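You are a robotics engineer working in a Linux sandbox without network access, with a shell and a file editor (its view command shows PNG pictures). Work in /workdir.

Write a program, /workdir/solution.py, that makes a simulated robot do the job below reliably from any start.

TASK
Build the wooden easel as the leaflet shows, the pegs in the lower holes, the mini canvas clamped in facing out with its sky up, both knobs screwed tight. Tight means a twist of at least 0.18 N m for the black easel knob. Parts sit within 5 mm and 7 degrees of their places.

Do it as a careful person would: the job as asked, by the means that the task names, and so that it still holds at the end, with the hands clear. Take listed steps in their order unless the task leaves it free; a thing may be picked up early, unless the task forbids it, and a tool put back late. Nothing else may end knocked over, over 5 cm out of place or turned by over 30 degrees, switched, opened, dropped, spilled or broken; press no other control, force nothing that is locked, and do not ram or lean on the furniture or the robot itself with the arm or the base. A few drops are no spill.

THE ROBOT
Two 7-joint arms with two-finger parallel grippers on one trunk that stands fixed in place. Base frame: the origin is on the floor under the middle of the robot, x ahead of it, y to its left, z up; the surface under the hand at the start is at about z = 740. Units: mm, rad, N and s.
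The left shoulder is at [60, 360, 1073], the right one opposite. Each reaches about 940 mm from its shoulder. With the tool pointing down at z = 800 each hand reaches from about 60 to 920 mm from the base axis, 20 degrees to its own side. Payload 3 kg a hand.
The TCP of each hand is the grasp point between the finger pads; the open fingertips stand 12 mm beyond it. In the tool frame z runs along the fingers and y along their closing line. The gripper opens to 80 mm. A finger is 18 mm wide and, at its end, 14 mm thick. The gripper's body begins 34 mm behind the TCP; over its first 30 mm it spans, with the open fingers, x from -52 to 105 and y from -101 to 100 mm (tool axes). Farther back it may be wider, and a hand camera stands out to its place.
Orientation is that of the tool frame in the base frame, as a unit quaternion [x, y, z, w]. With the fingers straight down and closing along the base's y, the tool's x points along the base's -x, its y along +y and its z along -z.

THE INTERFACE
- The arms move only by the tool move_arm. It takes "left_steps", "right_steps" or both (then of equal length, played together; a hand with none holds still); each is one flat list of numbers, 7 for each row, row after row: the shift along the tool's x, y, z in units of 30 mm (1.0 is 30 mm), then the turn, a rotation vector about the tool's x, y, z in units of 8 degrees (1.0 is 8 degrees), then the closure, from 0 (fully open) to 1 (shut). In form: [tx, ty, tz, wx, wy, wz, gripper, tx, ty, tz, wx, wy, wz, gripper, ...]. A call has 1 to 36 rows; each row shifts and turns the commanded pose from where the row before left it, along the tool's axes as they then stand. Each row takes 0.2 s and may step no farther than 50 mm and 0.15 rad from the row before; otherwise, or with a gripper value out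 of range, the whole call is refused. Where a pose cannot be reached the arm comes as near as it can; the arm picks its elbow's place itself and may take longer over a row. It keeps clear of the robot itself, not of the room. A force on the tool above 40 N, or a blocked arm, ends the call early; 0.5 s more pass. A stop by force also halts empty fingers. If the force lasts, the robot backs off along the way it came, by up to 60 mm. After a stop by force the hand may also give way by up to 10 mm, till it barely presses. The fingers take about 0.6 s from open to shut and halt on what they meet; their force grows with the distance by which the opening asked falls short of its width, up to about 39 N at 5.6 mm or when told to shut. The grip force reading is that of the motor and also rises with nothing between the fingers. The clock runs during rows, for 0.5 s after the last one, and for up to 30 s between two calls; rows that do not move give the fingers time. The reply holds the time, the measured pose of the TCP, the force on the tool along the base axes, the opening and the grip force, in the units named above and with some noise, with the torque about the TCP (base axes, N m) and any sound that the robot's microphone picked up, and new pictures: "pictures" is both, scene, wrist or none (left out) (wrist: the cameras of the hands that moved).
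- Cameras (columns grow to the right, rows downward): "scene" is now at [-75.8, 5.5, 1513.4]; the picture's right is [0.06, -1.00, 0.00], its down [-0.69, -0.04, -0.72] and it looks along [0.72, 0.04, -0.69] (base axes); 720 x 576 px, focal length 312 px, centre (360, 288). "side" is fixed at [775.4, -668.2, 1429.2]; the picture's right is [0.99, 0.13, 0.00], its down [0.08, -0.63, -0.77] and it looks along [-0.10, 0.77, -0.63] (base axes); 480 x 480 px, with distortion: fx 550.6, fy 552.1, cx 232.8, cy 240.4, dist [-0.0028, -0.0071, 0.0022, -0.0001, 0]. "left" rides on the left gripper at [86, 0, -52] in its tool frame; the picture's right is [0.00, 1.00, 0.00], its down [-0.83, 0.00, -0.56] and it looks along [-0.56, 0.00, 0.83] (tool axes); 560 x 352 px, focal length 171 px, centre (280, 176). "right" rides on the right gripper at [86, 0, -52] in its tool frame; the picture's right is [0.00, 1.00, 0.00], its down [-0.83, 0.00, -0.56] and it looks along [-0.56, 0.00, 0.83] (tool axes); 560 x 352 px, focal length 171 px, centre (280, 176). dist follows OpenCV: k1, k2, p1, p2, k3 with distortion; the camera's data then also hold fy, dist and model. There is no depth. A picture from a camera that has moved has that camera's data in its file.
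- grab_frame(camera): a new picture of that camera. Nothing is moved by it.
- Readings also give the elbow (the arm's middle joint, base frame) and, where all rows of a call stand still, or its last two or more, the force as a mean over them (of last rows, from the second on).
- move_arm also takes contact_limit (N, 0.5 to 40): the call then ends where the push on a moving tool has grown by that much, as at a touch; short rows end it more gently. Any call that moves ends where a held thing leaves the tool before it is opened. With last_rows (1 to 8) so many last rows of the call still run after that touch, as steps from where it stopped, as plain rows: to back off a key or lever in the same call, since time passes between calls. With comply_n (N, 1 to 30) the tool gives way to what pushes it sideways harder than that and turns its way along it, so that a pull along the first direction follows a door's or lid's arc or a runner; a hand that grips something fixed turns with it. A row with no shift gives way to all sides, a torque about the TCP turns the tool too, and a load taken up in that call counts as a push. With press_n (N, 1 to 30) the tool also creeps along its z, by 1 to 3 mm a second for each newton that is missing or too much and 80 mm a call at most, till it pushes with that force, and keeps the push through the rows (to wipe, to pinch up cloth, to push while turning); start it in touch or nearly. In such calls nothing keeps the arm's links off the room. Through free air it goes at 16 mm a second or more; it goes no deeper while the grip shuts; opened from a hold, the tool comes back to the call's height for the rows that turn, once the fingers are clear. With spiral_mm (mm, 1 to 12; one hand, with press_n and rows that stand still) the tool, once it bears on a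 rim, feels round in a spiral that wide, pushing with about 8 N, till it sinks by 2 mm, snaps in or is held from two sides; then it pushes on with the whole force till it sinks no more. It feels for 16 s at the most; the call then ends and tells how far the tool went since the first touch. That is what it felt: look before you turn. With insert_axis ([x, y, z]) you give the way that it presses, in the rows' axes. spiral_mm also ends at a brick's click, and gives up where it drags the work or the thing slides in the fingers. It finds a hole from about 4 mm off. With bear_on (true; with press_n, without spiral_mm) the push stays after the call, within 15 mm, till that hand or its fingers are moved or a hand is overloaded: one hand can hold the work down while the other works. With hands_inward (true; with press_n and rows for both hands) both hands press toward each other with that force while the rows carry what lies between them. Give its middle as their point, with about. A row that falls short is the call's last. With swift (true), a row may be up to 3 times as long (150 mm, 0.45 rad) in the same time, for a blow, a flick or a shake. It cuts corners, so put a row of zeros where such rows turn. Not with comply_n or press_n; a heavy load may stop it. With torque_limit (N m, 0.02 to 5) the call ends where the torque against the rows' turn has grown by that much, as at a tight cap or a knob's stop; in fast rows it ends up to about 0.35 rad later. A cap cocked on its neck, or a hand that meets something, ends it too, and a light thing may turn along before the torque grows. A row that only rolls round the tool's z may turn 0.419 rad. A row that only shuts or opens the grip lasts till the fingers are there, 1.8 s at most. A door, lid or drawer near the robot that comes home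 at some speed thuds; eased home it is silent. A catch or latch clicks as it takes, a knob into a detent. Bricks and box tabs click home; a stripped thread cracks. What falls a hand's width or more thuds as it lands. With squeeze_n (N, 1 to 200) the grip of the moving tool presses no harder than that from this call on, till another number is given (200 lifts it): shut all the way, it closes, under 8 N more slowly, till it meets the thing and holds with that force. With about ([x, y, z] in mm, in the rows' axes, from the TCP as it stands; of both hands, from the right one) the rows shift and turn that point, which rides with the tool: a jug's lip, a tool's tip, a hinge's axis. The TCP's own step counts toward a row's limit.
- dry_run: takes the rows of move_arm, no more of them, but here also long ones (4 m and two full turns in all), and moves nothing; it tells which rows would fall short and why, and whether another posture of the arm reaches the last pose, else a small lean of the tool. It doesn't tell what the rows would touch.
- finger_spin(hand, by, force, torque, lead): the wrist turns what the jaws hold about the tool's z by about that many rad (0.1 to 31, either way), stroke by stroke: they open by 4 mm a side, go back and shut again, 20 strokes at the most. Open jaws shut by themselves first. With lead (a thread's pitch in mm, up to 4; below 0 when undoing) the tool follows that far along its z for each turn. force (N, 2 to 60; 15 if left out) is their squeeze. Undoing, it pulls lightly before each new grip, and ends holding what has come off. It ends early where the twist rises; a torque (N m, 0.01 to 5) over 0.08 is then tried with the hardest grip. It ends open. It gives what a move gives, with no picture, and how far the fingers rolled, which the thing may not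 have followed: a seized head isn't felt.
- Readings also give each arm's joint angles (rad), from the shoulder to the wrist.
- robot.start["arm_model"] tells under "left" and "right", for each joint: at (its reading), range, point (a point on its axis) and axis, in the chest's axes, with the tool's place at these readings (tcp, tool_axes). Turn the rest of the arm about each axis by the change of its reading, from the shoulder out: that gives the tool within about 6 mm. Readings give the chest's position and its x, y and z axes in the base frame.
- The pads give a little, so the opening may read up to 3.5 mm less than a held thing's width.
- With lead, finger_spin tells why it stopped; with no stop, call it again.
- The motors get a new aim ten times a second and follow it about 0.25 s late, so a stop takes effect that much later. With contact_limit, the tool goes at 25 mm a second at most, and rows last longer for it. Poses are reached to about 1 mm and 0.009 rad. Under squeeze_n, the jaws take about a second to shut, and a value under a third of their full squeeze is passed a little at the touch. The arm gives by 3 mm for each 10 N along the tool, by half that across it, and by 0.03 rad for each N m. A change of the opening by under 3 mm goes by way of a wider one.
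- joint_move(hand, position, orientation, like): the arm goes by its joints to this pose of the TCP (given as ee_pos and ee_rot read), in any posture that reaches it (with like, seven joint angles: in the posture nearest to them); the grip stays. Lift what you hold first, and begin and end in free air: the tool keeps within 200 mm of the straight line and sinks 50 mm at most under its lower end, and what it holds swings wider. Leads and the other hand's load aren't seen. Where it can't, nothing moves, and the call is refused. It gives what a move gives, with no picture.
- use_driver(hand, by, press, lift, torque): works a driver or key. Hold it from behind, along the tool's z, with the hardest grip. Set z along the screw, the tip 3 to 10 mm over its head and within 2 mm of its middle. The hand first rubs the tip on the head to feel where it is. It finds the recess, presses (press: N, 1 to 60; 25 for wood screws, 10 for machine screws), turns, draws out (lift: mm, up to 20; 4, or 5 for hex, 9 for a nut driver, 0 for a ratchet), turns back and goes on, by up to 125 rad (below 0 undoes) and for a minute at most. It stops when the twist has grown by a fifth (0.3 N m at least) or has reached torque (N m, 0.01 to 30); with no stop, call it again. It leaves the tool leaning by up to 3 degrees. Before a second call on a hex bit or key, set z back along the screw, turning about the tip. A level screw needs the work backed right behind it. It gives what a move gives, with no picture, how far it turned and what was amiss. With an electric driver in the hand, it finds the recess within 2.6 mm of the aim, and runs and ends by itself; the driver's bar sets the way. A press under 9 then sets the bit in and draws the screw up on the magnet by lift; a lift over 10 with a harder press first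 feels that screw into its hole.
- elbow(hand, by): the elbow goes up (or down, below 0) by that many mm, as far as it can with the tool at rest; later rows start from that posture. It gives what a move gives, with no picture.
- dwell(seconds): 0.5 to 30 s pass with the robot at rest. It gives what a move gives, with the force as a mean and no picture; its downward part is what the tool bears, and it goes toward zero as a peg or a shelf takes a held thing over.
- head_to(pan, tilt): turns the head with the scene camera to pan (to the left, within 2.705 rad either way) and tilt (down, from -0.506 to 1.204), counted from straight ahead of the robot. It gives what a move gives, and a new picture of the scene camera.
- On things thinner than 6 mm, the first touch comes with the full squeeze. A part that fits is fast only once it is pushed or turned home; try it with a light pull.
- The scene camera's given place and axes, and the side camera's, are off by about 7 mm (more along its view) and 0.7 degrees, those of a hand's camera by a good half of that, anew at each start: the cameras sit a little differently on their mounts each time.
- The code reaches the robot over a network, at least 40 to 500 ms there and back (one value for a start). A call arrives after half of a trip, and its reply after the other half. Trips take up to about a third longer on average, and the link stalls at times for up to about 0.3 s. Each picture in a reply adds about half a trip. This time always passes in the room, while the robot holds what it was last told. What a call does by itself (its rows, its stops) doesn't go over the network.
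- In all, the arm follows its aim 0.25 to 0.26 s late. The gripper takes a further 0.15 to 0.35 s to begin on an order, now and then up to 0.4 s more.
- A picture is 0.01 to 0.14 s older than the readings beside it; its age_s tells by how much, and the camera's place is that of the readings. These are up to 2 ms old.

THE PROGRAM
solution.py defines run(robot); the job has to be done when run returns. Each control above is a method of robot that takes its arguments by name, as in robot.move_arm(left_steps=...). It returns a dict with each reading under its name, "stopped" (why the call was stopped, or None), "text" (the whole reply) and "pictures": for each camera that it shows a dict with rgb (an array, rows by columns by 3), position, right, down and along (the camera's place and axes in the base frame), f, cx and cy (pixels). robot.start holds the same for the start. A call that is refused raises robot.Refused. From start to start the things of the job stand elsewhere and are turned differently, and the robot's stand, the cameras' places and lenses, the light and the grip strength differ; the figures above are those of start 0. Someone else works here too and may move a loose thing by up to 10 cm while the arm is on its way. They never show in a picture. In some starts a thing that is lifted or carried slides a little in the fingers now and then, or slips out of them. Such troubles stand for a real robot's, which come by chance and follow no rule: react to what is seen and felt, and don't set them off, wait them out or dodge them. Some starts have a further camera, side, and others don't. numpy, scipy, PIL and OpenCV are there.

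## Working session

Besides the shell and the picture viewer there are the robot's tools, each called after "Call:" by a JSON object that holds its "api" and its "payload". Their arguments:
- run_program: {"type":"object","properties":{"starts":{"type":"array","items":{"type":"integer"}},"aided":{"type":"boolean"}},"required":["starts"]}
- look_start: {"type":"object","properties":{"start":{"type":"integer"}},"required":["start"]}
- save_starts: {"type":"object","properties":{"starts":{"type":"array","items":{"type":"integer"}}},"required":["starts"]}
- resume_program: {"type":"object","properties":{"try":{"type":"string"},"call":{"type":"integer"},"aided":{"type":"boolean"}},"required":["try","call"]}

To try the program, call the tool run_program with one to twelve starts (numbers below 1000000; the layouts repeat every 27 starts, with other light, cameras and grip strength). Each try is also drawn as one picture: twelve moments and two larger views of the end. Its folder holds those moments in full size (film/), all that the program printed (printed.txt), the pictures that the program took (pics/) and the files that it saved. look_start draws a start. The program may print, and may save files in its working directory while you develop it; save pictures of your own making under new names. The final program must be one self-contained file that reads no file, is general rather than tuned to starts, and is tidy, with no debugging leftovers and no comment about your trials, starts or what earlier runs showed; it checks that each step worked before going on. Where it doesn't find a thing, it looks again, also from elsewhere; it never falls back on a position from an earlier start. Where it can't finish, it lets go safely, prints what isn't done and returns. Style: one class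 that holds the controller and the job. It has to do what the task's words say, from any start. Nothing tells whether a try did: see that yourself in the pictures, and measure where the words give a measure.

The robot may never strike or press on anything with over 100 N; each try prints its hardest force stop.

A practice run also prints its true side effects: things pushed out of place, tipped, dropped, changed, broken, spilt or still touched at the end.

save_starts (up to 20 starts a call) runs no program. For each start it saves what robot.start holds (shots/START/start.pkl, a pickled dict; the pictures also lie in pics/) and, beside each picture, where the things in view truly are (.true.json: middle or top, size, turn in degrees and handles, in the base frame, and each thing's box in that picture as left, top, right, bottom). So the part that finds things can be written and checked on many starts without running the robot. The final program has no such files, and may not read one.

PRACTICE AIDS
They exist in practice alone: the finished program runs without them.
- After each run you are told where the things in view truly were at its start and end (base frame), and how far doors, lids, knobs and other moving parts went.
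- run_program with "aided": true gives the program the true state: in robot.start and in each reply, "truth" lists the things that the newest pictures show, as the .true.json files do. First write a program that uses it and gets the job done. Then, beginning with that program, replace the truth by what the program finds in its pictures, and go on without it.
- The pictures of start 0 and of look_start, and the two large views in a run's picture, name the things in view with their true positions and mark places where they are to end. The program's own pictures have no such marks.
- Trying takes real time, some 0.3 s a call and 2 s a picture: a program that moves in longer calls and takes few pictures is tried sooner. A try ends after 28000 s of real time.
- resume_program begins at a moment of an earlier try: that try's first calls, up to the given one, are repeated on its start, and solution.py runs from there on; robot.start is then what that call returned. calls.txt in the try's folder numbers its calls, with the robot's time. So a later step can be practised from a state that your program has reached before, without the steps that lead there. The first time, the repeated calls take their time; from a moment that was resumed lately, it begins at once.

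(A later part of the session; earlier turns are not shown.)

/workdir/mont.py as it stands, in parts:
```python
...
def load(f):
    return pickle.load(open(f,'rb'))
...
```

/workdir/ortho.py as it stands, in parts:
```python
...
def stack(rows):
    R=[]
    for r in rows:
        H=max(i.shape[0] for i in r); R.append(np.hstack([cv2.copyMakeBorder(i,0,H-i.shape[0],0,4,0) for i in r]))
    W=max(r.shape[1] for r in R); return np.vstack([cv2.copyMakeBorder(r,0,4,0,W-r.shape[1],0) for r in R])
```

```bash
cd /workdir && cat geo.py && cat fit1.py && cat truth.py mont.py ortho.py
```

```text
import numpy as np, cv2, pickle
from scipy.spatial.transform import Rotation as Rot
from scipy.optimize import least_squares
from lib0 import *
def T(R=np.eye(3),p=(0,0,0)):
    M=np.eye(4); M[:3,:3]=R; M[:3,3]=p; return M
def ap(M,P): return P@M[:3,:3].T+M[:3,3]
def ex(v): return T(Rot.from_rotvec(v[3:]).as_matrix(),v[:3])
def boxedges(lo,hi):
    C=np.array([[x,y,z] for x in(lo[0],hi[0]) for y in(lo[1],hi[1]) for z in(lo[2],hi[2])],float)
    return [(C[i],C[j]) for i in range(8) for j in range(i) if i^j in(1,2,4)]
def loop(P):
    P=np.array(P,float); return [(P[i],P[(i+1)%len(P)]) for i in range(len(P))]
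def prism(prof,L):
    a=[(-L/2,y,z) for y,z in prof]; b=[(L/2,y,z) for y,z in prof]
    return loop(a)+loop(b)+[(np.array(p,float),np.array(q,float)) for p,q in zip(a,b)]
def rect(cx,cy,z,a,b): return loop([(cx-a/2,cy-b/2,z),(cx+a/2,cy-b/2,z),(cx+a/2,cy+b/2,z),(cx-a/2,cy+b/2,z)])
def circ(c,r,u,v,n=12):
    t=np.arange(n)*2*np.pi/n; return loop(np.array(c)+r/np.cos(np.pi/n)**0.67*(np.outer(np.cos(t),u)+np.outer(np.sin(t),v)))
def tr(M,E): return [(ap(M,a),ap(M,b)) for a,b in E]
I=np.eye(4)
def hidden(P,c,solids,eps=0.4):
    h=np.zeros(len(P),bool)
    for M,lo,hi in solids:
        Mi=np.linalg.inv(M); o=ap(Mi,c); d=ap(Mi,P)-o; d[np.abs(d)<1e-9]=1e-9
        a=(np.array(lo)+eps-o)/d; b=(np.array(hi)-eps-o)/d
        t0=np.minimum(a,b).max(1); t1=np.maximum(a,b).min(1)
        h|=(t0<t1)&(t0<1)&(t1>0)
    return h
def camT(d):
    R=np.c_[d['right'],d['down'],d['along']]; U,_,V=np.linalg.svd(R); return T(U@V,d['position'])
MOUNT=T(CAMR,CAMP)
def handsolids(w):
    S=[(I,(-21,-104,-110),(21,104,-32))]
    for s in(1,-1):
        for lo,hi,z0,z1 in((w/2-2,w/2+17,-11,14),(w/2+2,w/2+24,-22,-9),(w/2+8,w/2+30,-36,-18)):
            a,b=sorted((s*lo,s*hi)); S.append((I,(-13,a,z0),(13,b,z1)))
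    return S
def project(d,C,P):
    Q=ap(np.linalg.inv(C),P); z=np.maximum(Q[:,2],1e-3)
    return np.c_[d['cx']-.5+d['f']*Q[:,0]/z,d['cy']-.5+d['f']*Q[:,1]/z]
def measure(img,uv,n,R):
    s=np.arange(-R-1.5,R+1.6,0.5); t=np.c_[-n[:,1],n[:,0]]
    prof=0
    for k in(-1,0,1):
        m=(uv[:,None]+s[None,:,None]*n[:,None]+k*t[:,None]).astype(np.float32)
        prof=prof+cv2.remap(img,m[...,0],m[...,1],cv2.INTER_CUBIC)/3
    g=np.linalg.norm(prof[:,2:]-prof[:,:-2],axis=2); s=s[1:-1]
    pk=(g[:,1:-1]>=g[:,:-2])&(g[:,1:-1]>g[:,2:])
    sc=np.where(pk,np.sqrt(g[:,1:-1])*np.exp(-0.5*(s[1:-1]/R*1.3)**2),0); i=sc.argmax(1)+1; r=np.arange(len(g))
    a,b,c=g[r,i-1],g[r,i],g[r,i+1]
    return s[i]+0.25*(a-c)/np.minimum(a-2*b+c,-1e-6),np.where(sc.max(1)>0,b,0)
from geo import *
import glob,sys
def base(p):
    M=T(Rx(-p['a']),(0,p['yr'],p['zr'])); L,W=p['L'],p['W']
    E=boxedges((-120,-80,0),(120,80,p['t']))+tr(M,[e for e in boxedges((-L/2,-W/2,-30),(L/2,W/2,0)) if max(e[0][2],e[1][2])==0]+rect(p['s'],p['yh'],0,p['h'],p['h'])+rect(-p['s'],p['yh'],0,p['h'],p['h']))
    return E,[(I,(-120,-80,0),(120,80,p['t'])),(M,(-L/2,-W/2,-50),(L/2,W/2,0))]
def trough(p):
    W=p['W']/2; L=p['L']; H=p['H']
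    E=prism([(-W,0),(W,0),(W,H),(p['b'],H),(p['b'],p['fl']),(-W+p['lip'],p['fl']),(-W+p['lip'],p['lh']),(-W,p['lh'])],L)+rect(p['s'],p['yh'],H,p['h'],p['hy'])+rect(-p['s'],p['yh'],H,p['h'],p['hy'])
    return E,[(I,(-L/2,p['b'],0),(L/2,W,H)),(I,(-L/2,-W,0),(L/2,W,p['fl'])),(I,(-L/2,-W,0),(L/2,-W+p['lip'],p['lh']))]
def ledge(p):
    W=p['W']/2; L=p['L']; H=p['H']
    E=prism([(-W,0),(W,0),(W,H),(-W+p['lip'],H),(-W+p['lip'],p['lh']),(-W,p['lh'])],L)+rect(p['s'],p['yh'],H,p['h'],p['hy'])+rect(-p['s'],p['yh'],H,p['h'],p['hy'])
    return E,[(I,(-L/2,-W,0),(L/2,W,H)),(I,(-L/2,-W,0),(L/2,-W+p['lip'],p['lh']))]
def clamp(p):
    W=p['W']/2; L=p['L']; H=p['H']; b=p['b']
    E=prism([(-W,0),(-W+p['lip'],0),(-W+p['lip'],b),(W,b),(W,H),(-W,H)],L)+rect(p['s'],p['yh'],H,p['h'],p['hy'])+rect(-p['s'],p['yh'],H,p['h'],p['hy'])
    M=T(Rx(p['a']),(0,0,p['dz']))
    return tr(M,E),[(M,(-L/2,-W,b),(L/2,W,H)),(M,(-L/2,-W,0),(L/2,-W+p['lip'],H))]
def crown(p):
    lo,hi=(-p['L']/2,-p['W']/2,0),(p['L']/2,p['W']/2,p['H'])
    return boxedges(lo,hi)+sum((circ((s*p['s'],0,p['H']),p['r'],(1,0,0),(0,1,0)) for s in(1,-1)),[]),[(I,lo,hi)]
def upright(p):
    # x along the length, stud at -x
    a=p['W']/2; L=130; c=-L+p['c']; k=p['k']/2
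    sq=lambda x,a:[(x,-a,8-a),(x,a,8-a),(x,a,8+a),(x,-a,8+a)]
    A,B,C=np.array(sq(p['x0'],a)),np.array(sq(c,a)),np.array(sq(p['x1'],k))
    E=loop(A)+list(zip(A,B))+list(zip(B,C))+loop(C)
    for s in(1,-1):
        for h in('h1','h2'): E+=circ((p[h],s*a,8),p['r'],(1,0,0),(0,0,1),8)
    E+=[(np.array([p['x2'],-2,8.]),np.array([p['x2'],2,8.]))]
    return E,[(I,(c,-a,0),(p['x0'],a,16)),(I,(p['x1'],-k,8-k),(0,k,8+k))]
def block(p):
    lo,hi=(-90,-20,0),(90,20,p['H'])
    return boxedges(lo,hi)+sum((circ((p[k],0,p['H']),p['r'],(1,0,0),(0,1,0)) for k in('h1','h2')),[]),[(I,lo,hi),(I,(6,-15,30),(84,15,54))]
SH=dict(base=(base,dict(a=10,yr=12,zr=55.6,L=220,W=40,t=16,s=60,yh=0,h=17)),
 trough=(trough,dict(W=68,L=200,H=14,b=-2,fl=4,lip=5,lh=14,s=60,yh=16,h=17,hy=17)),
 ledge=(ledge,dict(W=53,L=220,H=17,lip=7,lh=23,s=60,yh=10,h=17,hy=17)),
 clamp=(clamp,dict(W=53,L=164,H=23,b=6,lip=7,s=60,yh=10,h=17,hy=17,a=0,dz=0)),
 crown=(crown,dict(W=24,L=170,H=12,s=60,r=4)),
 upright=(upright,dict(W=16,c=26,k=9,x0=130,x1=-110,x2=-130,h1=68,h2=46,r=3.4)),
 block=(block,dict(H=32,h1=-68,h2=-23,r=4)))
NM={'easel base':'base','brush trough':'trough','canvas ledge':'ledge','dark canvas clamp':'clamp','crown rail':'crown','easel upright':'upright','fittings block':'block'}
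def run(files,hands,out):
    V=[pickle.load(open(f,'rb')) for f in files]
    objs={}
    for d in V:
        d['img']=d['rgb'].astype(np.float32); d['objs']=[]
        for t in d['truth']:
            if t['name'] in NM:
                k=(NM[t['name']],)+tuple(t['centre'][:2]); objs[k]=t; d['objs'].append(k)
    X={}
    for k,t in objs.items():
        X[k,0],X[k,1],X[k,2]=t['centre'][0],t['centre'][1],t['yaw']
    for h in set(hands):
        for i in range(6): X[h,i]=0.
    for n,(f,p) in SH.items():
        for a,v in p.items(): X[n,a]=v
    keys=list(X); x=np.array([X[k] for k in keys],float); x0=x.copy()
    sig=np.array([0.3 if isinstance(k[0],tuple) else (4 if k[1]<3 else 0.4) if k[0] in hands else 5 for k in keys])
    def state(x):
        X=dict(zip(keys,x))
        shp={n:f({a:X[n,a] for a in p}) for n,(f,p) in SH.items()}
        shp={n:(np.array(e),s) for n,(e,s) in shp.items()}
        pose={k:T(Rz(X[k,2]),(X[k,0],X[k,1],740)) for k in objs}
        cal={h:ex(np.array([X[h,i] for i in range(6)])*[1,1,1,.01745,.01745,.01745]) for h in set(hands)}
        return shp,pose,cal
    for it,R in enumerate((5,5,4,4,3,3,2,2,1.5,1.5,1.5)):
        shp,pose,cal=state(x); obs=[]; vis=[]
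        for d,h in zip(V,hands):
            C0=camT(d); C=C0@cal[h]; tool=C0@np.linalg.inv(MOUNT)
            sol=[(tool@M,lo,hi) for M,lo,hi in handsolids(80)]+[(pose[k]@M,lo,hi) for k in d['objs'] for M,lo,hi in shp[k[0]][1]]
            im=cv2.resize(d['rgb'][...,::-1],None,fx=3,fy=3,interpolation=cv2.INTER_CUBIC)
            for k in d['objs']:
                E=ap(pose[k],shp[k[0]][0]); L=np.linalg.norm(E[:,1]-E[:,0],axis=1)
                if np.linalg.norm(pose[k][:3,3]-C[:3,3])>330: continue
                nn=np.clip(L/3,1,25).astype(int); ei=np.repeat(np.arange(len(E)),nn); tt=np.concatenate([(np.arange(m)+.5)/m for m in nn])[:,None]
                P=E[ei,0]*(1-tt)+E[ei,1]*tt; uv=project(d,C,P); dv=project(d,C,P+(E[ei,1]-E[ei,0])/L[ei,None]*.1)-uv
                ok=(uv>6).all(1)&(uv<[554,346]).all(1)&~hidden(P,C[:3,3],sol,0.1)&(np.linalg.norm(dv,axis=1)>0.025)
                if ok.sum()<5: continue
                uv,dv,ei,tt=uv[ok],dv[ok],ei[ok],tt[ok]; n=np.c_[-dv[:,1],dv[:,0]]/np.linalg.norm(dv,axis=1)[:,None]
                o,g=measure(d['img'],uv,n,R); w=np.clip((g-5)/25,0,1)
                obs.append((d,h,C0,k,ei,tt,uv+o[:,None]*n,n,w))
                for q,oo,ww in zip(uv,o,w): cv2.circle(im,(int(q[0]*3+1.5),int(q[1]*3+1.5)),1,(255,0,0) if ww<.3 else (0,255,0) if abs(oo)<.6 else (0,0,255),-1)
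            vis.append(im)
        def res(x):
            shp,pose,cal=state(x); r=[]
            for d,h,C0,k,ei,tt,m,n,w in obs:
                E=shp[k[0]][0]; P=ap(pose[k],E[ei,0]*(1-tt)+E[ei,1]*tt)
                r.append(((project(d,C0@cal[h],P)-m)*n).sum(1))
            return np.concatenate(r)
        r=res(x); w0=np.concatenate([o[-1] for o in obs]); J=np.stack([(res(x+1e-3*e)-r)/1e-3 for e in np.eye(len(x))],1)
        pr=1/sig**2*np.array([1e4 if it<3 and k[0] in SH else 1 for k in keys]); dx=0*x
        for _ in range(10):
            rr=r+J@dx; w=w0/(1+(rr/(R/4))**2)
            H=J.T@(J*w[:,None])+np.diag(pr); dx=-np.linalg.solve(H,J.T@(w*r)+pr*(x-x0))
        x=x+dx; print(it,len(r),np.median(np.abs(rr[w0>.5])).round(3),end='; ')
    X=dict(zip(keys,x)); print()
    for h in set(hands): print(h,[round(X[h,i],2) for i in range(6)])
    for k in objs: print(k,objs[k]['yaw'],[round(float(X[k,i]),2) for i in range(3)])
    for n,(f,p) in SH.items(): print(n,{a:round(float(X[n,a]),2) for a in p})
    for i,im in enumerate(vis): cv2.imwrite(f'v/{out}{i:02d}.png',im[::-1,::-1])
if __name__=='__main__':
    np.set_printoptions(legacy='1.25')
    run(sorted(glob.glob('runs/005_start12/p[0-9]*.pkl')),['left']*19+['right']*9,'f')
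import json,glob
def things(s):
    th={}
    for f in glob.glob(f'/workdir/shots/{s}/pics/*.true.json'):
        for t in json.load(open(f))['things']:
            th[(t['name'],tuple(t['centre']))]=t
    return [th[k] for k in sorted(th)]
import pickle,cv2,numpy as np,sys,glob
def load(f):
    return pickle.load(open(f,'rb'))
def mont(files,out='v/a.png',cols=3,scale=1,flip=True,crop=None):
    ims=[]
    for f in files:
        im=load(f)['rgb'] if f.endswith('.pkl') else cv2.imread(f)[...,::-1]
        if flip: im=im[::-1,::-1]
        if crop: im=im[crop[1]:crop[3],crop[0]:crop[2]]
        im=cv2.resize(np.ascontiguousarray(im),None,fx=scale,fy=scale,interpolation=cv2.INTER_CUBIC)
        cv2.putText(im,f.split('/')[-1][:-4],(4,14),0,0.5,(255,255,0),1); ims.append(im)
    H=max(i.shape[0] for i in ims); W=max(i.shape[1] for i in ims)
    ims=[cv2.copyMakeBorder(i,0,H-i.shape[0],0,W-i.shape[1],0) for i in ims]
    while len(ims)%cols: ims.append(ims[0]*0)
    cv2.imwrite(out,np.vstack([np.hstack(ims[i:i+cols]) for i in range(0,len(ims),cols)])[...,::-1])
from geo import *
CAL={'left':ex(np.array([1.22, 2.74, -9.64, 0.1, 0.06, 0.17])*[1,1,1,.01745,.01745,.01745]),'right':ex(np.array([-0.01, 2.46, -0.89, 0.34, -0.57, -0.12])*[1,1,1,.01745,.01745,.01745])}
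def ortho(d,C,o,u,v,ur,vr,s,grid=10,gam=0.8):
    a=np.arange(ur[0],ur[1],1/s); b=np.arange(vr[1],vr[0],-1/s); A,B=np.meshgrid(a,b)
    P=np.array(o)+A[...,None]*u+B[...,None]*v
    uv=project(d,C,P.reshape(-1,3)).reshape(A.shape+(2,)).astype(np.float32)
    im=cv2.remap(d['rgb'],uv[...,0],uv[...,1],cv2.INTER_CUBIC)[...,::-1]; im=(255*(im/255.)**gam).astype(np.uint8); ov=im.copy()
    for x in range(int(np.ceil(ur[0]/grid))*grid,ur[1],grid): cv2.line(ov,(int((x-ur[0])*s),0),(int((x-ur[0])*s),9999),(0,255,0),1); cv2.putText(im,str(x),(int((x-ur[0])*s)+2,12),0,0.4,(0,0,255))
    for z in range(int(np.ceil(vr[0]/grid))*grid,vr[1],grid): cv2.line(ov,(0,int((vr[1]-z)*s)),(9999,int((vr[1]-z)*s)),(0,255,0),1); cv2.putText(im,str(z),(2,int((vr[1]-z)*s)-2),0,0.4,(0,0,255))
    return cv2.addWeighted(im,0.75,ov,0.25,0)
def stack(rows):
    R=[]
    for r in rows:
        H=max(i.shape[0] for i in r); R.append(np.hstack([cv2.copyMakeBorder(i,0,H-i.shape[0],0,4,0) for i in r]))
    W=max(r.shape[1] for r in R); return np.vstack([cv2.copyMakeBorder(r,0,4,0,W-r.shape[1],0) for r in R])
```

View /workdir/start0/pics/000_scene.png

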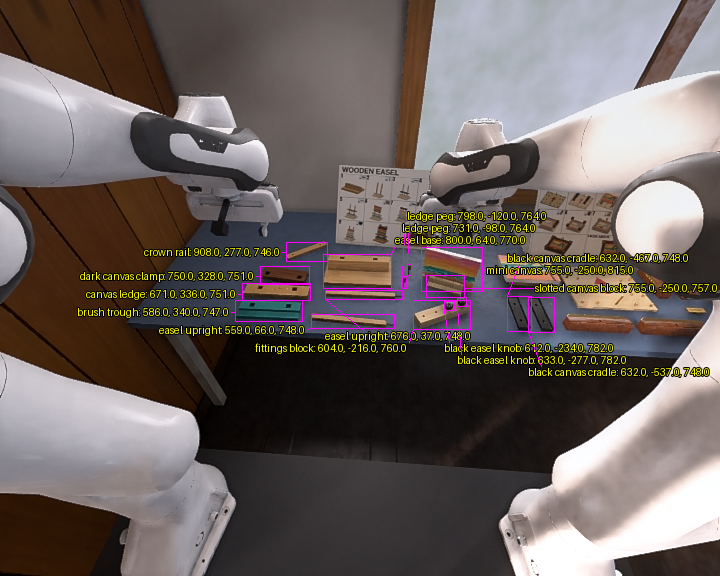

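```bash
cd /workdir && ls v | head -100; ls runs; ls runs/005_start12 | head -80; cat shots/0/pics/000_scene.true.json | head -c 3000; python -c "
import pickle
d=pickle.load(open('shots/0/start.pkl','rb'))
print(d.keys()); print(d['text']); print(d['arm_model']['left'])
"
```

```text
a.png
b.png
c.png
f00.png
f01.png
f02.png
f03.png
f04.png
f05.png
f06.png
f07.png
f08.png
f09.png
f10.png
f11.png
f12.png
f13.png
f14.png
f15.png
f16.png
f17.png
f18.png
f19.png
f20.png
f21.png
f22.png
f23.png
f24.png
f25.png
f26.png
f27.png
plan0.png
plan1.png
s0_left.png
s0_right.png
s0_side.png
scenes0.png
scenes1.png
scenes2.png
003_start0
004_start0
005_start12
006_start15
007_start5
calls.txt
film
film.png
g0.pkl
g100.pkl
g25.pkl
g50.pkl
g75.pkl
p00.pkl
p01.pkl
p02.pkl
p03.pkl
p04.pkl
p05.pkl
p06.pkl
p07.pkl
p08.pkl
p09.pkl
p10.pkl
p11.pkl
p12.pkl
p13.pkl
p14.pkl
p15.pkl
p16.pkl
p17.pkl
p18.pkl
p19.pkl
p20.pkl
p21.pkl
p22.pkl
p23.pkl
p24.pkl
p25.pkl
p26.pkl
p27.pkl
pics
printed.txt
solution.py
{"time_s": 0.0, "things": [{"name": "easel base", "centre": [800.0, 64.0, 770.0], "size": [240.0, 160.0, 60.0], "yaw": -90.0, "tilt": 0, "foot_top_z": [740.0, 800.0], "box": [323, 254, 391, 288]}, {"name": "easel upright", "centre": [559.0, 66.0, 748.0], "size": [16.0, 16.0, 260.0], "yaw": 87.0, "tilt": 90, "foot_top_z": [740.0, 756.0], "box": [311, 314, 394, 328]}, {"name": "ledge peg", "centre": [731.0, -98.0, 764.0], "size": [14.0, 14.0, 48.0], "yaw": -132.0, "tilt": 0, "foot_top_z": [740.0, 788.0], "box": [402, 276, 406, 288]}, {"name": "easel upright", "centre": [676.0, 37.0, 748.0], "size": [16.0, 16.0, 260.0], "yaw": 91.0, "tilt": 90, "foot_top_z": [740.0, 756.0], "box": [325, 290, 402, 299]}, {"name": "ledge peg", "centre": [798.0, -120.0, 764.0], "size": [14.0, 14.0, 48.0], "yaw": -162.0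, "tilt": 0, "foot_top_z": [740.0, 788.0], "box": [407, 264, 411, 275]}, {"name": "brush trough", "centre": [586.0, 340.0, 747.0], "size": [200.0, 68.0, 14.0], "yaw": -89.0, "tilt": 0, "foot_top_z": [740.0, 754.0], "box": [235, 300, 302, 321]}, {"name": "canvas ledge", "centre": [671.0, 336.0, 751.0], "size": [220.0, 53.0, 23.0], "yaw": -90.0, "tilt": 0, "foot_top_z": [740.0, 763.0], "box": [242, 283, 310, 300]}, {"name": "dark canvas clamp", "centre": [750.0, 328.0, 751.0], "size": [164.0, 53.0, 23.0], "yaw": 83.0, "tilt": 0, "foot_top_z": [740.0, 763.0], "box": [260, 266, 309, 284]}, {"name": "crown rail", "centre": [908.0, 277.0, 746.0], "size": [170.0, 24.0, 12.0], "yaw": -53.0, "tilt": 0, "foot_top_z": [740.0, 752.0], "box": [286, 242, 327, 261]}, {"name": "mini canvas", "centre": [755.0, -250.0, 815.0], "size": [178.0, 16.0, 127.0], "yaw": -110.0, "tilt": 0, "foot_top_z": [752.0, 879.0], "box": [421, 247, 482, 291]}, {"name": "black easel knob", "centre": [612.0, -234.0, 782.0], "size": [28.0, 28.0, 20.0], "yaw": -64.0, "tilt": 0, "foot_top_z": [772.0, 792.0], "box": [444, 301, 454, 310]}, {"name": "black easel knob", "centre": [633.0, -277.0, 782.0], "size": [28.0, 28.0, 20.0], "yaw": -64.0, "tilt": 0, "foot_top_z": [772.0, 792.0], "box": [457, 297, 466, 306]}, {"name": "fittings block", "centre": [604.0, -216.0, 760.0], "size": [180.0, 40.0, 40.0], "yaw": -64.0, "tilt": 0, "foot_top_z": [740.0, 780.0], "box": [413, 300, 470, 329]}, {"name": "slotted canvas block", "centre": [755.0, -250.0, 757.0], "size": [120.0, 80.0, 34.0], "yaw": -110.0, "tilt": 0, "foot_top_z": [740.0, 774.0], "box": [426, 275, 464, 297]}, {"name": "black canvas cradle", "centre": [632.0, -467.0, 748.0], "size": [32.0, 136.0, 16.0], "yaw": -90.0, "tilt": 0, "foot_top_z": [740.0, 756.0], "box":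 [507, 296, 531, 331]}, {"name": "black canvas cradle", "centre": [632.0, -537.0, 748.0], "size": [32.0, 136.0, 16.0], "yaw": -90.0, "tilt": 0, "foot_top_z": [740.0, 756.0], "box": [528, 297, 554, 332]}]}dict_keys(['stopped', 'text', 't', 'left_ee_pos', 'left_ee_rot', 'left_ft_force', 'left_torque', 'left_grip_width', 'left_finger_force', 'left_joint angles', 'left_elbow', 'right_ee_pos', 'right_ee_rot', 'right_ft_force', 'right_torque', 'right_grip_width', 'right_finger_force', 'right_joint angles', 'right_elbow', 'chest position', 'chest axes', 'head pan, tilt', 'pictures', 'arm_model'])
t: 0.0
left_ee_pos: [541.9, 322.1, 1087.0]
left_ee_rot: [0.0, 1.0, 0.0, 0.0]
left_ft_force: [-1.0, -0.2, 0.5]
left_torque: [0.03, 0.01, -0.05]
left_grip_width: 80.0
left_finger_force: 0.1
left_joint angles: [-0.005, -0.204, 0.08, 2.257, 0.017, 1.087, 0.065]
left_elbow: [76.7, 354.8, 1398.1]
right_ee_pos: [642.1, -201.8, 1027.2]
right_ee_rot: [0.0, 1.0, 0.0, 0.0]
right_ft_force: [0.4, -0.1, 0.2]
right_torque: [0.01, 0.01, 0.04]
right_grip_width: 80.3
right_finger_force: 0.2
right_joint angles: [0.192, 0.206, 0.077, 1.918, -0.019, 1.018, 0.278]
right_elbow: [199.8, -329.4, 1368.6]
chest position: [0.1, -0.0, 1073.0]
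chest axes: [[1.0, 0.0, 0.0], [0.0, 1.0, 0.0], [0.0, 0.0, 1.0]]
head pan, tilt: [0.061, 0.761]
{'at': [-0.00559, -0.20368, 0.07976, 2.25706, 0.01833, 1.08769, 0.06423], 'range': [[-2.86234, 2.86234], [-1.72788, 1.72788], [-2.86234, 2.86234], [0.10472, 3.03687], [-2.86234, 2.86234], [-0.57596, 3.12414], [-3.64774, 2.07694]], 'point': [[60.0, 360.0, 0.0], [60.0, 360.0, 0.0], [-3.9, 359.6, 309.5], [76.6, 353.5, 326.1], [454.1, 327.8, 220.8], [454.1, 327.8, 220.8], [541.9, 322.2, 113.8]], 'axis': [[0.0, 0.0, -1.0], [-0.0056, 1.0, 0.0], [0.2023, 0.0011, -0.9793], [0.0725, 0.9972, 0.0161], [-0.8837, 0.0567, 0.4646], [0.064, 0.998, 0.0], [0.0, 0.0, 1.0]], 'slides': [False, False, False, False, False, False, False], 'tcp': [541.9, 322.1, 13.8], 'tool_axes': [[-1.0, -0.0001, 0.0], [-0.0001, 1.0, 0.0], [0.0, 0.0, -1.0]]}
```

View /workdir/start0/pics/000_side.png

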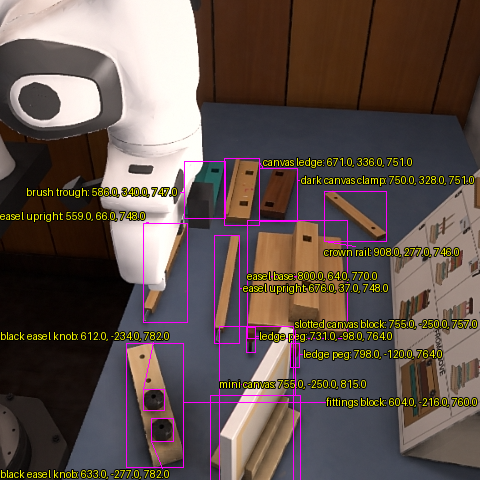

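```bash
mkdir -p /workdir/src && cd /workdir && cat > src/a_math.py <<'EOF'
import itertools
from types import SimpleNamespace

import cv2
import numpy as np
from scipy.spatial.transform import Rotation

# ---------------------------------------------------------------- poses (4 x 4, mm)

X, Y, Z = np.eye(3)


def unit(v):
    v = np.asarray(v, float)
    return v / np.linalg.norm(v, axis=-1, keepdims=True)


def pose(position=(0, 0, 0), rotation=np.eye(3)):
    T = np.eye(4)
    T[:3, :3], T[:3, 3] = rotation, position
    return T


def shift(x=0, y=0, z=0):
    return pose((x, y, z))


def turn(axis, degrees):
    return pose(rotation=Rotation.from_rotvec(unit(axis) * np.radians(degrees)).as_matrix())


def twist(v):
    """The pose given by a shift and a rotation vector."""
    return pose(v[:3], Rotation.from_rotvec(v[3:]).as_matrix())


def inverse(T):
    return pose(-T[:3, :3].T @ T[:3, 3], T[:3, :3].T)


def apply(T, points):
    return np.asarray(points, float) @ T[:3, :3].T + T[:3, 3]


def moved(T, by):
    """T shifted along the base axes."""
    return pose(T[:3, 3] + by, T[:3, :3])


def rotvec(R):
    return Rotation.from_matrix(R).as_rotvec()


def apart(A, B):
    """Distance (mm) and angle (degrees) between two poses."""
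    angle = np.linalg.norm(rotvec(A[:3, :3].T @ B[:3, :3]))
    return np.linalg.norm(A[:3, 3] - B[:3, 3]), np.degrees(angle)


def heading(T):
    return np.degrees(np.arctan2(T[1, 0], T[0, 0]))


def between(A, B, step, degrees):
    """Evenly spaced poses from just after A up to B."""
    distance, angle = apart(A, B)
    n = int(max(1, np.ceil(distance / step), np.ceil(angle / degrees)))
    spin = rotvec(A[:3, :3].T @ B[:3, :3])
    return [pose(A[:3, 3] + t * (B[:3, 3] - A[:3, 3]),
                 A[:3, :3] @ Rotation.from_rotvec(t * spin).as_matrix())
            for t in np.arange(1, n + 1) / n]


DOWN = turn(Y, 180)     # the tool with its fingers straight down


# ---------------------------------------------------------------- boxes

def box(low, high, frame=np.eye(4)):
    """A box as its middle's pose and its half sizes."""
    low, high = np.array(low, float), np.array(high, float)
    return frame @ pose((low + high) / 2), np.abs(high - low) / 2


def placed(T, boxes):
    return [(T @ middle, half) for middle, half in boxes]


def box_gaps(A, a, B, b):
    """Gaps between pairs of boxes along their best separating axis."""
    R = np.einsum('nji,njk->nik', A[:, :3, :3], B[:, :3, :3])
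    t = np.einsum('nji,nj->ni', A[:, :3, :3], B[:, :3, 3] - A[:, :3, 3])
    own = np.broadcast_to(np.eye(3), R.shape)
    other = R.transpose(0, 2, 1)
    crossed = np.cross(own[:, :, None], other[:, None]).reshape(-1, 9, 3)
    axes = np.concatenate([own, other, crossed], 1)
    length = np.linalg.norm(axes, axis=2)
    gaps = (np.abs(axes @ t[..., None]) - np.abs(axes) @ a[..., None]
            - np.abs(axes @ R) @ b[..., None])[..., 0]
    return np.where(length > 1e-3, gaps / np.maximum(length, 1e-3), -np.inf).max(1)


def point_gaps(points, boxes):
    """Distances from points (..., 3) to each of the boxes."""
    B, half = map(np.array, zip(*boxes))
    origin = np.einsum('bji,bj->bi', B[:, :3, :3], B[:, :3, 3])
    local = points @ B[:, :3, :3].transpose(1, 0, 2).reshape(3, -1)
    out = np.abs(local.reshape(points.shape[:-1] + (-1, 3)) - origin) - half
    return np.linalg.norm(np.maximum(out, 0), axis=-1) + np.minimum(out.max(-1), 0)


def clearance(frames, body, obstacles, far=40.0):
    """For each of the frames, the least gap between the body's boxes and the obstacles."""
    frames = np.asarray(frames).reshape(-1, 4, 4)
    least = np.full(len(frames), far)
    if not body or not obstacles:
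        return least
    A, a = map(np.array, zip(*body))
    B, b = map(np.array, zip(*obstacles))
    A = frames[:, None] @ A
    near = point_gaps(A[..., :3, 3], obstacles) - np.linalg.norm(a, axis=1)[:, None] < far
    k, i, j = np.nonzero(near)
    np.minimum.at(least, k, box_gaps(A[k, i], a[i], B[j], b[j]))
    return least


# ---------------------------------------------------------------- the arms

def arm_from_model(model, chest):
    axes = unit(model['axis']) @ chest[:3, :3].T
    low, high = np.array(model['range']).T
    return SimpleNamespace(
        at=np.array(model['at']), low=low, high=high, axes=axes,
        skew=np.array([np.cross(np.eye(3), axis) for axis in axes]),
        points=apply(chest, model['point']),
        tool=chest @ pose(model['tcp'], np.array(model['tool_axes']).T))


def forward(arm, Q):
    """Tool poses, joint points and joint axes for the postures Q (n x 7)."""
    angle = (np.atleast_2d(Q) - arm.at)[..., None, None]
    steps = np.zeros(angle.shape[:2] + (4, 4))
    steps[..., :3, :3] = (np.eye(3) + np.sin(angle) * arm.skew
                          + (1 - np.cos(angle)) * (arm.skew @ arm.skew))
    steps[..., :3, 3] = arm.points - (steps[..., :3, :3] @ arm.points[..., None])[..., 0]
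    steps[..., 3, 3] = 1
    for i in range(1, 7):
        steps[:, i] = steps[:, i - 1] @ steps[:, i]
    points = (steps[..., :3, :3] @ arm.points[..., None])[..., 0] + steps[..., :3, 3]
    axes = (steps[..., :3, :3] @ arm.axes[..., None])[..., 0]
    return steps[:, 6] @ arm.tool, points, axes


def joint_room(arm, Q):
    """How far the postures are from the nearest joint limit or from a stretched elbow."""
    room = np.minimum(Q - arm.low, arm.high - Q)
    return np.minimum(room.min(-1), Q[..., 3] - STRETCHED)


STRETCHED = 0.47    # the elbow's reading at which the arm is longest


def solve(arm, targets, Q, rounds=40, ease=0.0):
    """Damped least squares from the postures Q; ease pulls them away from the joint limits."""
    Q = np.array(np.atleast_2d(Q), float)
    targets = np.broadcast_to(targets, (len(Q), 4, 4))
    low = np.where(np.arange(7) == 3, STRETCHED, arm.low)
    middle, span = (low + arm.high) / 2, (arm.high - low) / 2
    for i in range(rounds):
        tools, points, axes = forward(arm, Q)
        error = np.c_[(targets[:, :3, 3] - tools[:, :3, 3]) / 300,
                      rotvec(targets[:, :3, :3] @ tools[:, :3, :3].transpose(0, 2, 1))]
        reached = np.linalg.norm(error, axis=1) < 1.5e-3
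        easing = ease and i < rounds - 10
        if reached.all() and not easing:
            break
        J = np.concatenate([np.cross(axes, tools[:, None, :3, 3] - points) / 300, axes], 2)
        pull = -ease * ((Q - middle) / span) ** 3 if easing else 0 * Q
        error = error - np.einsum('nij,ni->nj', J, pull)
        normal = J.transpose(0, 2, 1) @ J + 1e-3 * np.eye(6)
        step = pull + (J @ np.linalg.solve(normal, error[..., None]))[..., 0]
        step *= np.minimum(1, 0.4 / (np.abs(step).max(1, keepdims=True) + 1e-9))
        Q = np.clip(Q + step, low, arm.high)
    return Q, reached


def link_spheres(arm, Q):
    """Middles (n x m x 3) and radii of spheres that cover the arm up to the flange."""
    tools, points, axes = forward(arm, Q)
    shoulder, elbow, wrist, across = points[:, 1], points[:, 3], points[:, 5], axes[:, 5]
    tcp, z = tools[:, :3, 3], tools[:, :3, 2]
    spheres = [(0.5 * (shoulder + elbow), 85), (elbow, 110)]
    spheres += [(wrist + t * (elbow - wrist), 85) for t in (0.75, 0.55)]
    spheres += [(wrist + t * (elbow - wrist) + side * across, 55)
                for t in (0.35, 0.17, 0) for side in (-75, 0, 75)]
    spheres += [(tcp - back * z, radius) for back, radius in ((135, 48), (165, 48), (200, 52), (240, 52))]
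    return np.stack([s[0] for s in spheres], 1), np.array([s[1] for s in spheres], float)


def finger_boxes(opening):
    boxes = []
    for side in (1, -1):
        pad = opening / 2
        boxes.append(box((-9, side * pad, -6), (9, side * (pad + 14), 12)))
        boxes.append(box((-10, side * (pad + 1), -16), (10, side * (pad + 20), -6)))
        boxes.append(box((-10.5, side * (pad + 1), -34), (10.5, side * (pad + 26), -16)))
    return boxes


PALM = [box((-22, -102, -70), (22, 102, -34)), box((-32, -102, -112), (32, 102, -70)),
        box((76, -14, -88), (114, 14, -50)), box((25, -6, -100), (80, 6, -72)),
        box((-53, -14, -86), (-22, 14, -46)), box((-30, 0, -135), (30, 90, -105))]
EOF
cat > t_kin.py <<'EOF'
exec(open('src/a_math.py').read())
import pickle,time
np.set_printoptions(precision=2,suppress=True,linewidth=160)
d=pickle.load(open('shots/0/start.pkl','rb'))
chest=pose(d['chest position'],np.array(d['chest axes']).T)
A={h:arm_from_model(d['arm_model'][h],chest) for h in('left','right')}
rng=np.random.default_rng(0)
def best(h,T,n=24,show=3):
    a=A[h]; Q=a.at+rng.normal(size=(n,7))*[.5,.5,.8,.4,1.3,.6,1.6]; Q=np.clip(Q,a.low+.2,a.high-.2)
    Q,ok=solve(a,T,Q,60,0.15)
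    if not ok.any(): return None
    Q=Q[ok]; r=joint_room(a,Q); S,rad=link_spheres(a,Q); low=(S[...,2]-rad).min(1)-740
    i=np.argsort(-np.minimum(r,low/100))[0]
    return Q[i],round(r[i],2),round(low[i]),forward(a,Q[i])[1][0,3].round()
if __name__=='__main__':
    print(forward(A['left'],d['left_joint angles'])[0])
    for bx,by,yaw in((605,0,-90),(605,-30,-90),(640,-30,-90)):
        B=pose((bx,by,740))@turn(Z,yaw); rail=B@shift(0,12,56.4)@turn(X,-10)
        print('base',bx,by,yaw)
        t=time.time()
        for h in('left','right'):
            for s in(-60,60):
                for roll in (0,180):
                  for tilt in (0,20,40,-20,-40):
                    T=rail@shift(s,-18,32)@turn(X,-90)@turn(Z,-90+roll)@turn(Y,tilt)
                    print(' peg',h,s,roll,tilt,'z',T[:3,2],'x',T[:3,0],best(h,T))
        print(time.time()-t)
        break
EOF
python t_kin.py
```

```text
[[[  -1.      0.      0.    542.14]
  [   0.      1.      0.    321.88]
  [  -0.      0.     -1.   1087.04]
  [   0.      0.      0.      1.  ]]]
base 605 0 -90
 peg left -60 0 0 z [ 0.98  0.   -0.17] x [ 0.17 -0.    0.98] (array([-1.44, -1.13,  2.1 ,  2.08, -2.16,  0.51,  0.32]), np.float64(0.6), 66, array([  92.,   50., 1171.]))
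 peg left -60 0 20 z [0.98 0.   0.17] x [-0.17 -0.    0.98] (array([-1.37, -1.34,  2.14,  2.08, -1.85,  0.82,  0.29]), np.float64(0.39), -3, array([  64.,   35., 1103.]))
 peg left -60 0 40 z [0.87 0.   0.5 ] x [-0.5  -0.    0.87] (array([ 1.24,  1.1 , -0.45,  1.99, -2.06,  1.7 ,  0.13]), np.float64(0.62), -81, array([ 197.,   73., 1149.]))
 peg left -60 0 -20 z [ 0.87  0.   -0.5 ] x [ 0.5  -0.    0.87] (array([ 0.93,  0.57, -0.36,  2.1 , -2.26,  0.55, -0.29]), np.float64(0.6), 111, array([ 225.,  189., 1298.]))
 peg left -60 0 -40 z [ 0.64  0.   -0.77] x [ 0.77 -0.    0.64] (array([ 0.24,  0.54,  0.25,  2.06, -1.86,  0.41, -0.99]), np.float64(0.98), 146, array([ 281.,  285., 1302.]))
 peg left -60 180 0 z [ 0.98  0.   -0.17] x [-0.17 -0.   -0.98] (array([-1.37, -1.27,  2.02,  2.06, -2.16,  0.4 , -2.7 ]), np.float64(0.46), 66, array([  70.,   39., 1133.]))
 peg left -60 180 20 z [ 0.87  0.   -0.5 ] x [-0.5  -0.   -0.87] (array([ 1.39,  0.8 , -0.85,  2.02, -2.32,  0.29, -3.08]), np.float64(0.54), 111, array([ 167.,  111., 1255.]))
 peg left -60 180 40 z [ 0.64  0.   -0.77] x [-0.77 -0.   -0.64] (array([ 1.56,  1.  , -0.87,  2.01,  1.76,  0.08, -0.62]), np.float64(0.65), 121, array([ 125.,   66., 1200.]))
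 peg left -60 180 -20 z [0.98 0.   0.17] x [ 0.17 -0.   -0.98] (array([-1.33, -1.39,  2.11,  2.08, -1.82,  0.77, -2.83]), np.float64(0.33), -3, array([  54.,   34., 1087.]))
 peg left -60 180 -40 z [0.87 0.   0.5 ] x [ 0.5  -0.   -0.87] (array([ 1.33,  1.15, -0.54,  1.98, -1.99,  1.63, -2.99]), np.float64(0.58), -81, array([ 176.,   62., 1137.]))
 peg left 60 0 0 z [ 0.98  0.   -0.17] x [ 0.17 -0.    0.98] (array([ 0.92,  0.75, -0.1 ,  1.91, -2.15,  1.05, -0.36]), np.float64(0.71), 66, array([ 234.,  146., 1249.]))
 peg left 60 0 20 z [0.98 0.   0.17] x [-0.17 -0.    0.98] (array([-2.53, -0.92, -2.86,  1.9 , -2.45,  1.64, -0.39]), np.float64(0.0), -3, array([ 293.,  170., 1202.]))
 peg left 60 0 40 z [0.87 0.   0.5 ] x [-0.5  -0.    0.87] (array([ 1.28,  1.18, -0.42,  1.7 , -2.  ,  1.63, -0.1 ]), np.float64(0.54), -81, array([ 183.,   61., 1123.]))
 peg left 60 0 -20 z [ 0.87  0.   -0.5 ] x [ 0.5  -0.    0.87] (array([ 1.02,  0.71, -0.32,  1.86, -1.89,  0.54, -0.56]), np.float64(0.97), 111, array([ 220.,  148., 1263.]))
 peg left 60 0 -40 z [ 0.64  0.   -0.77] x [ 0.77 -0.    0.64] (array([ 0.49,  0.67,  0.2 ,  1.84, -1.54,  0.5 , -1.16]), np.float64(1.05), 146, array([ 282.,  223., 1270.]))
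 peg left 60 180 0 z [ 0.98  0.   -0.17] x [-0.17 -0.   -0.98] (array([-1.38, -1.3 ,  2.02,  1.84, -1.65,  0.32, -3.22]), np.float64(0.42), 66, array([  73.,   37., 1122.]))
 peg left 60 180 20 z [ 0.87  0.   -0.5 ] x [-0.5  -0.   -0.87] (array([-1.41, -1.33,  2.19,  1.93,  0.94, -0.16,  0.53]), np.float64(0.4), 41, array([  76.,   35., 1102.]))
 peg left 60 180 40 z [ 0.64  0.   -0.77] x [-0.77 -0.   -0.64] (array([ 1.59,  1.05, -0.86,  1.91,  0.88,  0.1 ,  0.33]), np.float64(0.68), 126, array([ 116.,   57., 1183.]))
 peg left 60 180 -20 z [0.98 0.   0.17] x [ 0.17 -0.   -0.98] (array([ 1.4 ,  1.02, -0.55,  1.84, -1.96,  1.18, -3.26]), np.float64(0.39), -3, array([ 156.,   66., 1178.]))
 peg left 60 180 -40 z [0.87 0.   0.5 ] x [ 0.5  -0.   -0.87] (array([ 1.41,  1.25, -0.56,  1.69, -1.87,  1.52, -3.21]), np.float64(0.44), -81, array([ 155.,   49., 1107.]))
 peg right -60 0 0 z [ 0.98  0.   -0.17] x [ 0.17 -0.    0.98] (array([ 1.44,  0.92, -0.69,  1.87, -1.93,  0.72, -0.2 ]), np.float64(0.81), 66, array([ 149.,  -79., 1213.]))
 peg right -60 0 20 z [0.98 0.   0.17] x [-0.17 -0.    0.98] (array([ 1.12,  0.92, -0.25,  1.86, -2.14,  1.37, -0.2 ]), np.float64(0.73), -3, array([ 209.,  -99., 1201.]))
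 peg right -60 0 40 z [0.87 0.   0.5 ] x [-0.5  -0.    0.87] (array([ 1.3 ,  1.19, -0.44,  1.7 , -1.98,  1.61, -0.09]), np.float64(0.54), -81, array([ 179.,  -60., 1121.]))
 peg right -60 0 -20 z [ 0.87  0.   -0.5 ] x [ 0.5  -0.    0.87] (array([ 0.96,  0.69, -0.25,  1.86, -1.91,  0.58, -0.58]), np.float64(0.95), 111, array([ 228., -156., 1265.]))
 peg right -60 0 -40 z [ 0.64  0.   -0.77] x [ 0.77 -0.    0.64] (array([ 0.51,  0.67,  0.18,  1.84, -1.54,  0.49, -1.16]), np.float64(1.06), 146, array([ 281., -221., 1270.]))
 peg right -60 180 0 z [ 0.98  0.   -0.17] x [-0.17 -0.   -0.98] (array([ 1.52,  0.98, -0.78,  1.86, -1.88,  0.65, -3.31]), np.float64(0.33), 66, array([ 134.,  -69., 1201.]))
 peg right -60 180 20 z [ 0.87  0.   -0.5 ] x [-0.5  -0.   -0.87] (array([ 1.73,  1.31, -0.98,  1.98,  0.66, -0.18,  0.8 ]), np.float64(0.4), 40, array([  77.,  -36., 1109.]))
 peg right -60 180 40 z [ 0.64  0.   -0.77] x [-0.77 -0.   -0.64] (array([ 1.59,  1.05, -0.86,  1.91,  0.88,  0.1 ,  0.33]), np.float64(0.67), 126, array([ 115.,  -57., 1183.]))
 peg right -60 180 -20 z [0.98 0.   0.17] x [ 0.17 -0.   -0.98] (array([ 1.49,  1.08, -0.66,  1.84, -1.89,  1.1 , -3.23]), np.float64(0.42), -3, array([ 137.,  -56., 1165.]))
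 peg right -60 180 -40 z [0.87 0.   0.5 ] x [ 0.5  -0.   -0.87] (array([ 1.42,  1.25, -0.57,  1.69, -1.86,  1.51, -3.2 ]), np.float64(0.44), -81, array([ 152.,  -48., 1105.]))
 peg right 60 0 0 z [ 0.98  0.   -0.17] x [ 0.17 -0.    0.98] (array([ 1.27,  0.73, -0.6 ,  2.15, -2.27,  0.88,  0.  ]), np.float64(0.59), 66, array([ 181., -123., 1262.]))
 peg right 60 0 20 z [0.98 0.   0.17] x [-0.17 -0.    0.98] (array([ 1.36,  0.93, -0.6 ,  2.12, -2.13,  1.26,  0.11]), np.float64(0.73), -3, array([ 167.,  -81., 1206.]))
 peg right 60 0 40 z [0.87 0.   0.5 ] x [-0.5  -0.    0.87] (array([ 1.24,  1.11, -0.45,  1.99, -2.05,  1.7 ,  0.13]), np.float64(0.62), -81, array([ 196.,  -73., 1148.]))
 peg right 60 0 -20 z [ 0.87  0.   -0.5 ] x [ 0.5  -0.    0.87] (array([ 0.72,  0.54, -0.15,  2.11, -2.27,  0.62, -0.37]), np.float64(0.59), 111, array([ 242., -217., 1303.]))
 peg right 60 0 -40 z [ 0.64  0.   -0.77] x [ 0.77 -0.    0.64] (array([ 0.22,  0.55,  0.27,  2.06, -1.86,  0.41, -0.99]), np.float64(0.98), 146, array([ 282., -287., 1302.]))
 peg right 60 180 0 z [ 0.98  0.   -0.17] x [-0.17 -0.   -0.98] (array([ 1.3 ,  0.75, -0.62,  2.15, -2.26,  0.87, -3.13]), np.float64(0.52), 66, array([ 178., -119., 1260.]))
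 peg right 60 180 20 z [ 0.87  0.   -0.5 ] x [-0.5  -0.   -0.87] (array([ 1.39,  0.79, -0.84,  2.02, -2.31,  0.3 , -3.09]), np.float64(0.55), 111, array([ 169., -113., 1257.]))
 peg right 60 180 40 z [ 0.64  0.   -0.77] x [-0.77 -0.   -0.64] (array([ 1.48,  0.93, -0.78,  2.  ,  1.75, -0.  , -0.68]), np.float64(0.57), 120, array([ 143.,  -78., 1215.]))
 peg right 60 180 -20 z [0.98 0.   0.17] x [ 0.17 -0.   -0.98] (array([ 1.53,  1.05, -0.76,  2.11, -2.03,  1.12, -2.96]), np.float64(0.68), -3, array([ 129.,  -58., 1178.]))
 peg right 60 180 -40 z [0.87 0.   0.5 ] x [ 0.5  -0.   -0.87] (array([-1.43, -1.48,  2.25,  1.96, -1.64,  1.21, -2.9 ]), np.float64(0.25), -81, array([  79.,  -35., 1050.]))
1.4131569862365723
```

```bash
cd /workdir && cat > e1.py <<'EOF'
np.set_printoptions(precision=2,suppress=True,linewidth=160)
def run(robot):
    d=robot.start
    chest=pose(d['chest position'],np.array(d['chest axes']).T)
    A={h:arm_from_model(d['arm_model'][h],chest) for h in('left','right')}
    def meas(o,h): return pose(o[h+'_ee_pos'],Rotation.from_quat(o[h+'_ee_rot']).as_matrix())
    def rows(T0,Ts,g):
        out=[]
        for T in Ts:
            D=inverse(T0)@T; out+=list(D[:3,3]/30)+list(rotvec(D[:3,:3])/np.radians(8))+[g]; T0=T
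        return [float(x) for x in out]
    h='right'; a=A[h]; o=d; T=meas(o,h); q=np.array(o[h+'_joint angles'])
    peg=pose((520,-60,900))@turn(Z,-90)@turn(X,-100)@turn(Z,-90)
    goals=[pose((700,-250,950))@DOWN,peg,moved(peg,(60,0,0)),pose((600,-350,950))@turn(Z,120)@DOWN,pose((650,60,1080))@turn(Y,10)@DOWN,pose((640,-200,1030))@DOWN]
    print('--- rows')
    for G in goals:
        Ts=between(T,G,40,7.5); qs=q
        for Ti in Ts: qs,ok=solve(a,Ti,qs)
        t=o['t']; o=robot.move_arm(right_steps=rows(T,Ts,0),pictures='none'); q=np.array(o[h+'_joint angles'])
        print(len(Ts),round(o['t']-t,2),'sim',qs[0],ok,'real',q,apart(meas(o,h),G)); T=G
        if apart(meas(o,h),G)[0]>4: print(o['text']); T=meas(o,h)
        o=robot.move_arm(right_steps=rows(T,[T]*5,0),pictures='none'); q=np.array(o[h+'_joint angles']); print('    hold',q)
    print('--- joint')
    for G in goals:
        qs,ok=solve(a,G,q,60,0.15); t=o['t']
        try:
            o=robot.joint_move(hand=h,position=G[:3,3].tolist(),orientation=Rotation.from_matrix(G[:3,:3]).as_quat().tolist(),like=qs[0].tolist())
        except robot.Refused as e: print('refused',e); continue
        dq=np.abs(qs[0]-q).max(); q=np.array(o[h+'_joint angles'])
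        print(round(dq,2),round(o['t']-t,2),'sim',qs[0],ok,'real',q,apart(meas(o,h),G),meas(o,h)[:3,3]-G[:3,3]); print([l for l in o['text'].split('\n') if not l.startswith(('left_','right_','chest','head','t:'))])
        G2=G@shift(0,0,-10)
        o=robot.move_arm(right_steps=rows(G,[G2]*3,0),pictures='none'); q=np.array(o[h+'_joint angles']); print('    after row',q,meas(o,h)[:3,3]-G2[:3,3])
    # pictures of the hand from the other hand
    G=pose((600,-60,1000))@turn(Z,0)@DOWN
    o=robot.joint_move(hand=h,position=G[:3,3].tolist(),orientation=Rotation.from_matrix(G[:3,:3]).as_quat().tolist())
    print(robot.grab_frame(camera='scene')['pictures']['scene'].keys())
EOF
cat src/a_math.py e1.py > solution.py
```

```text
(no output)
```

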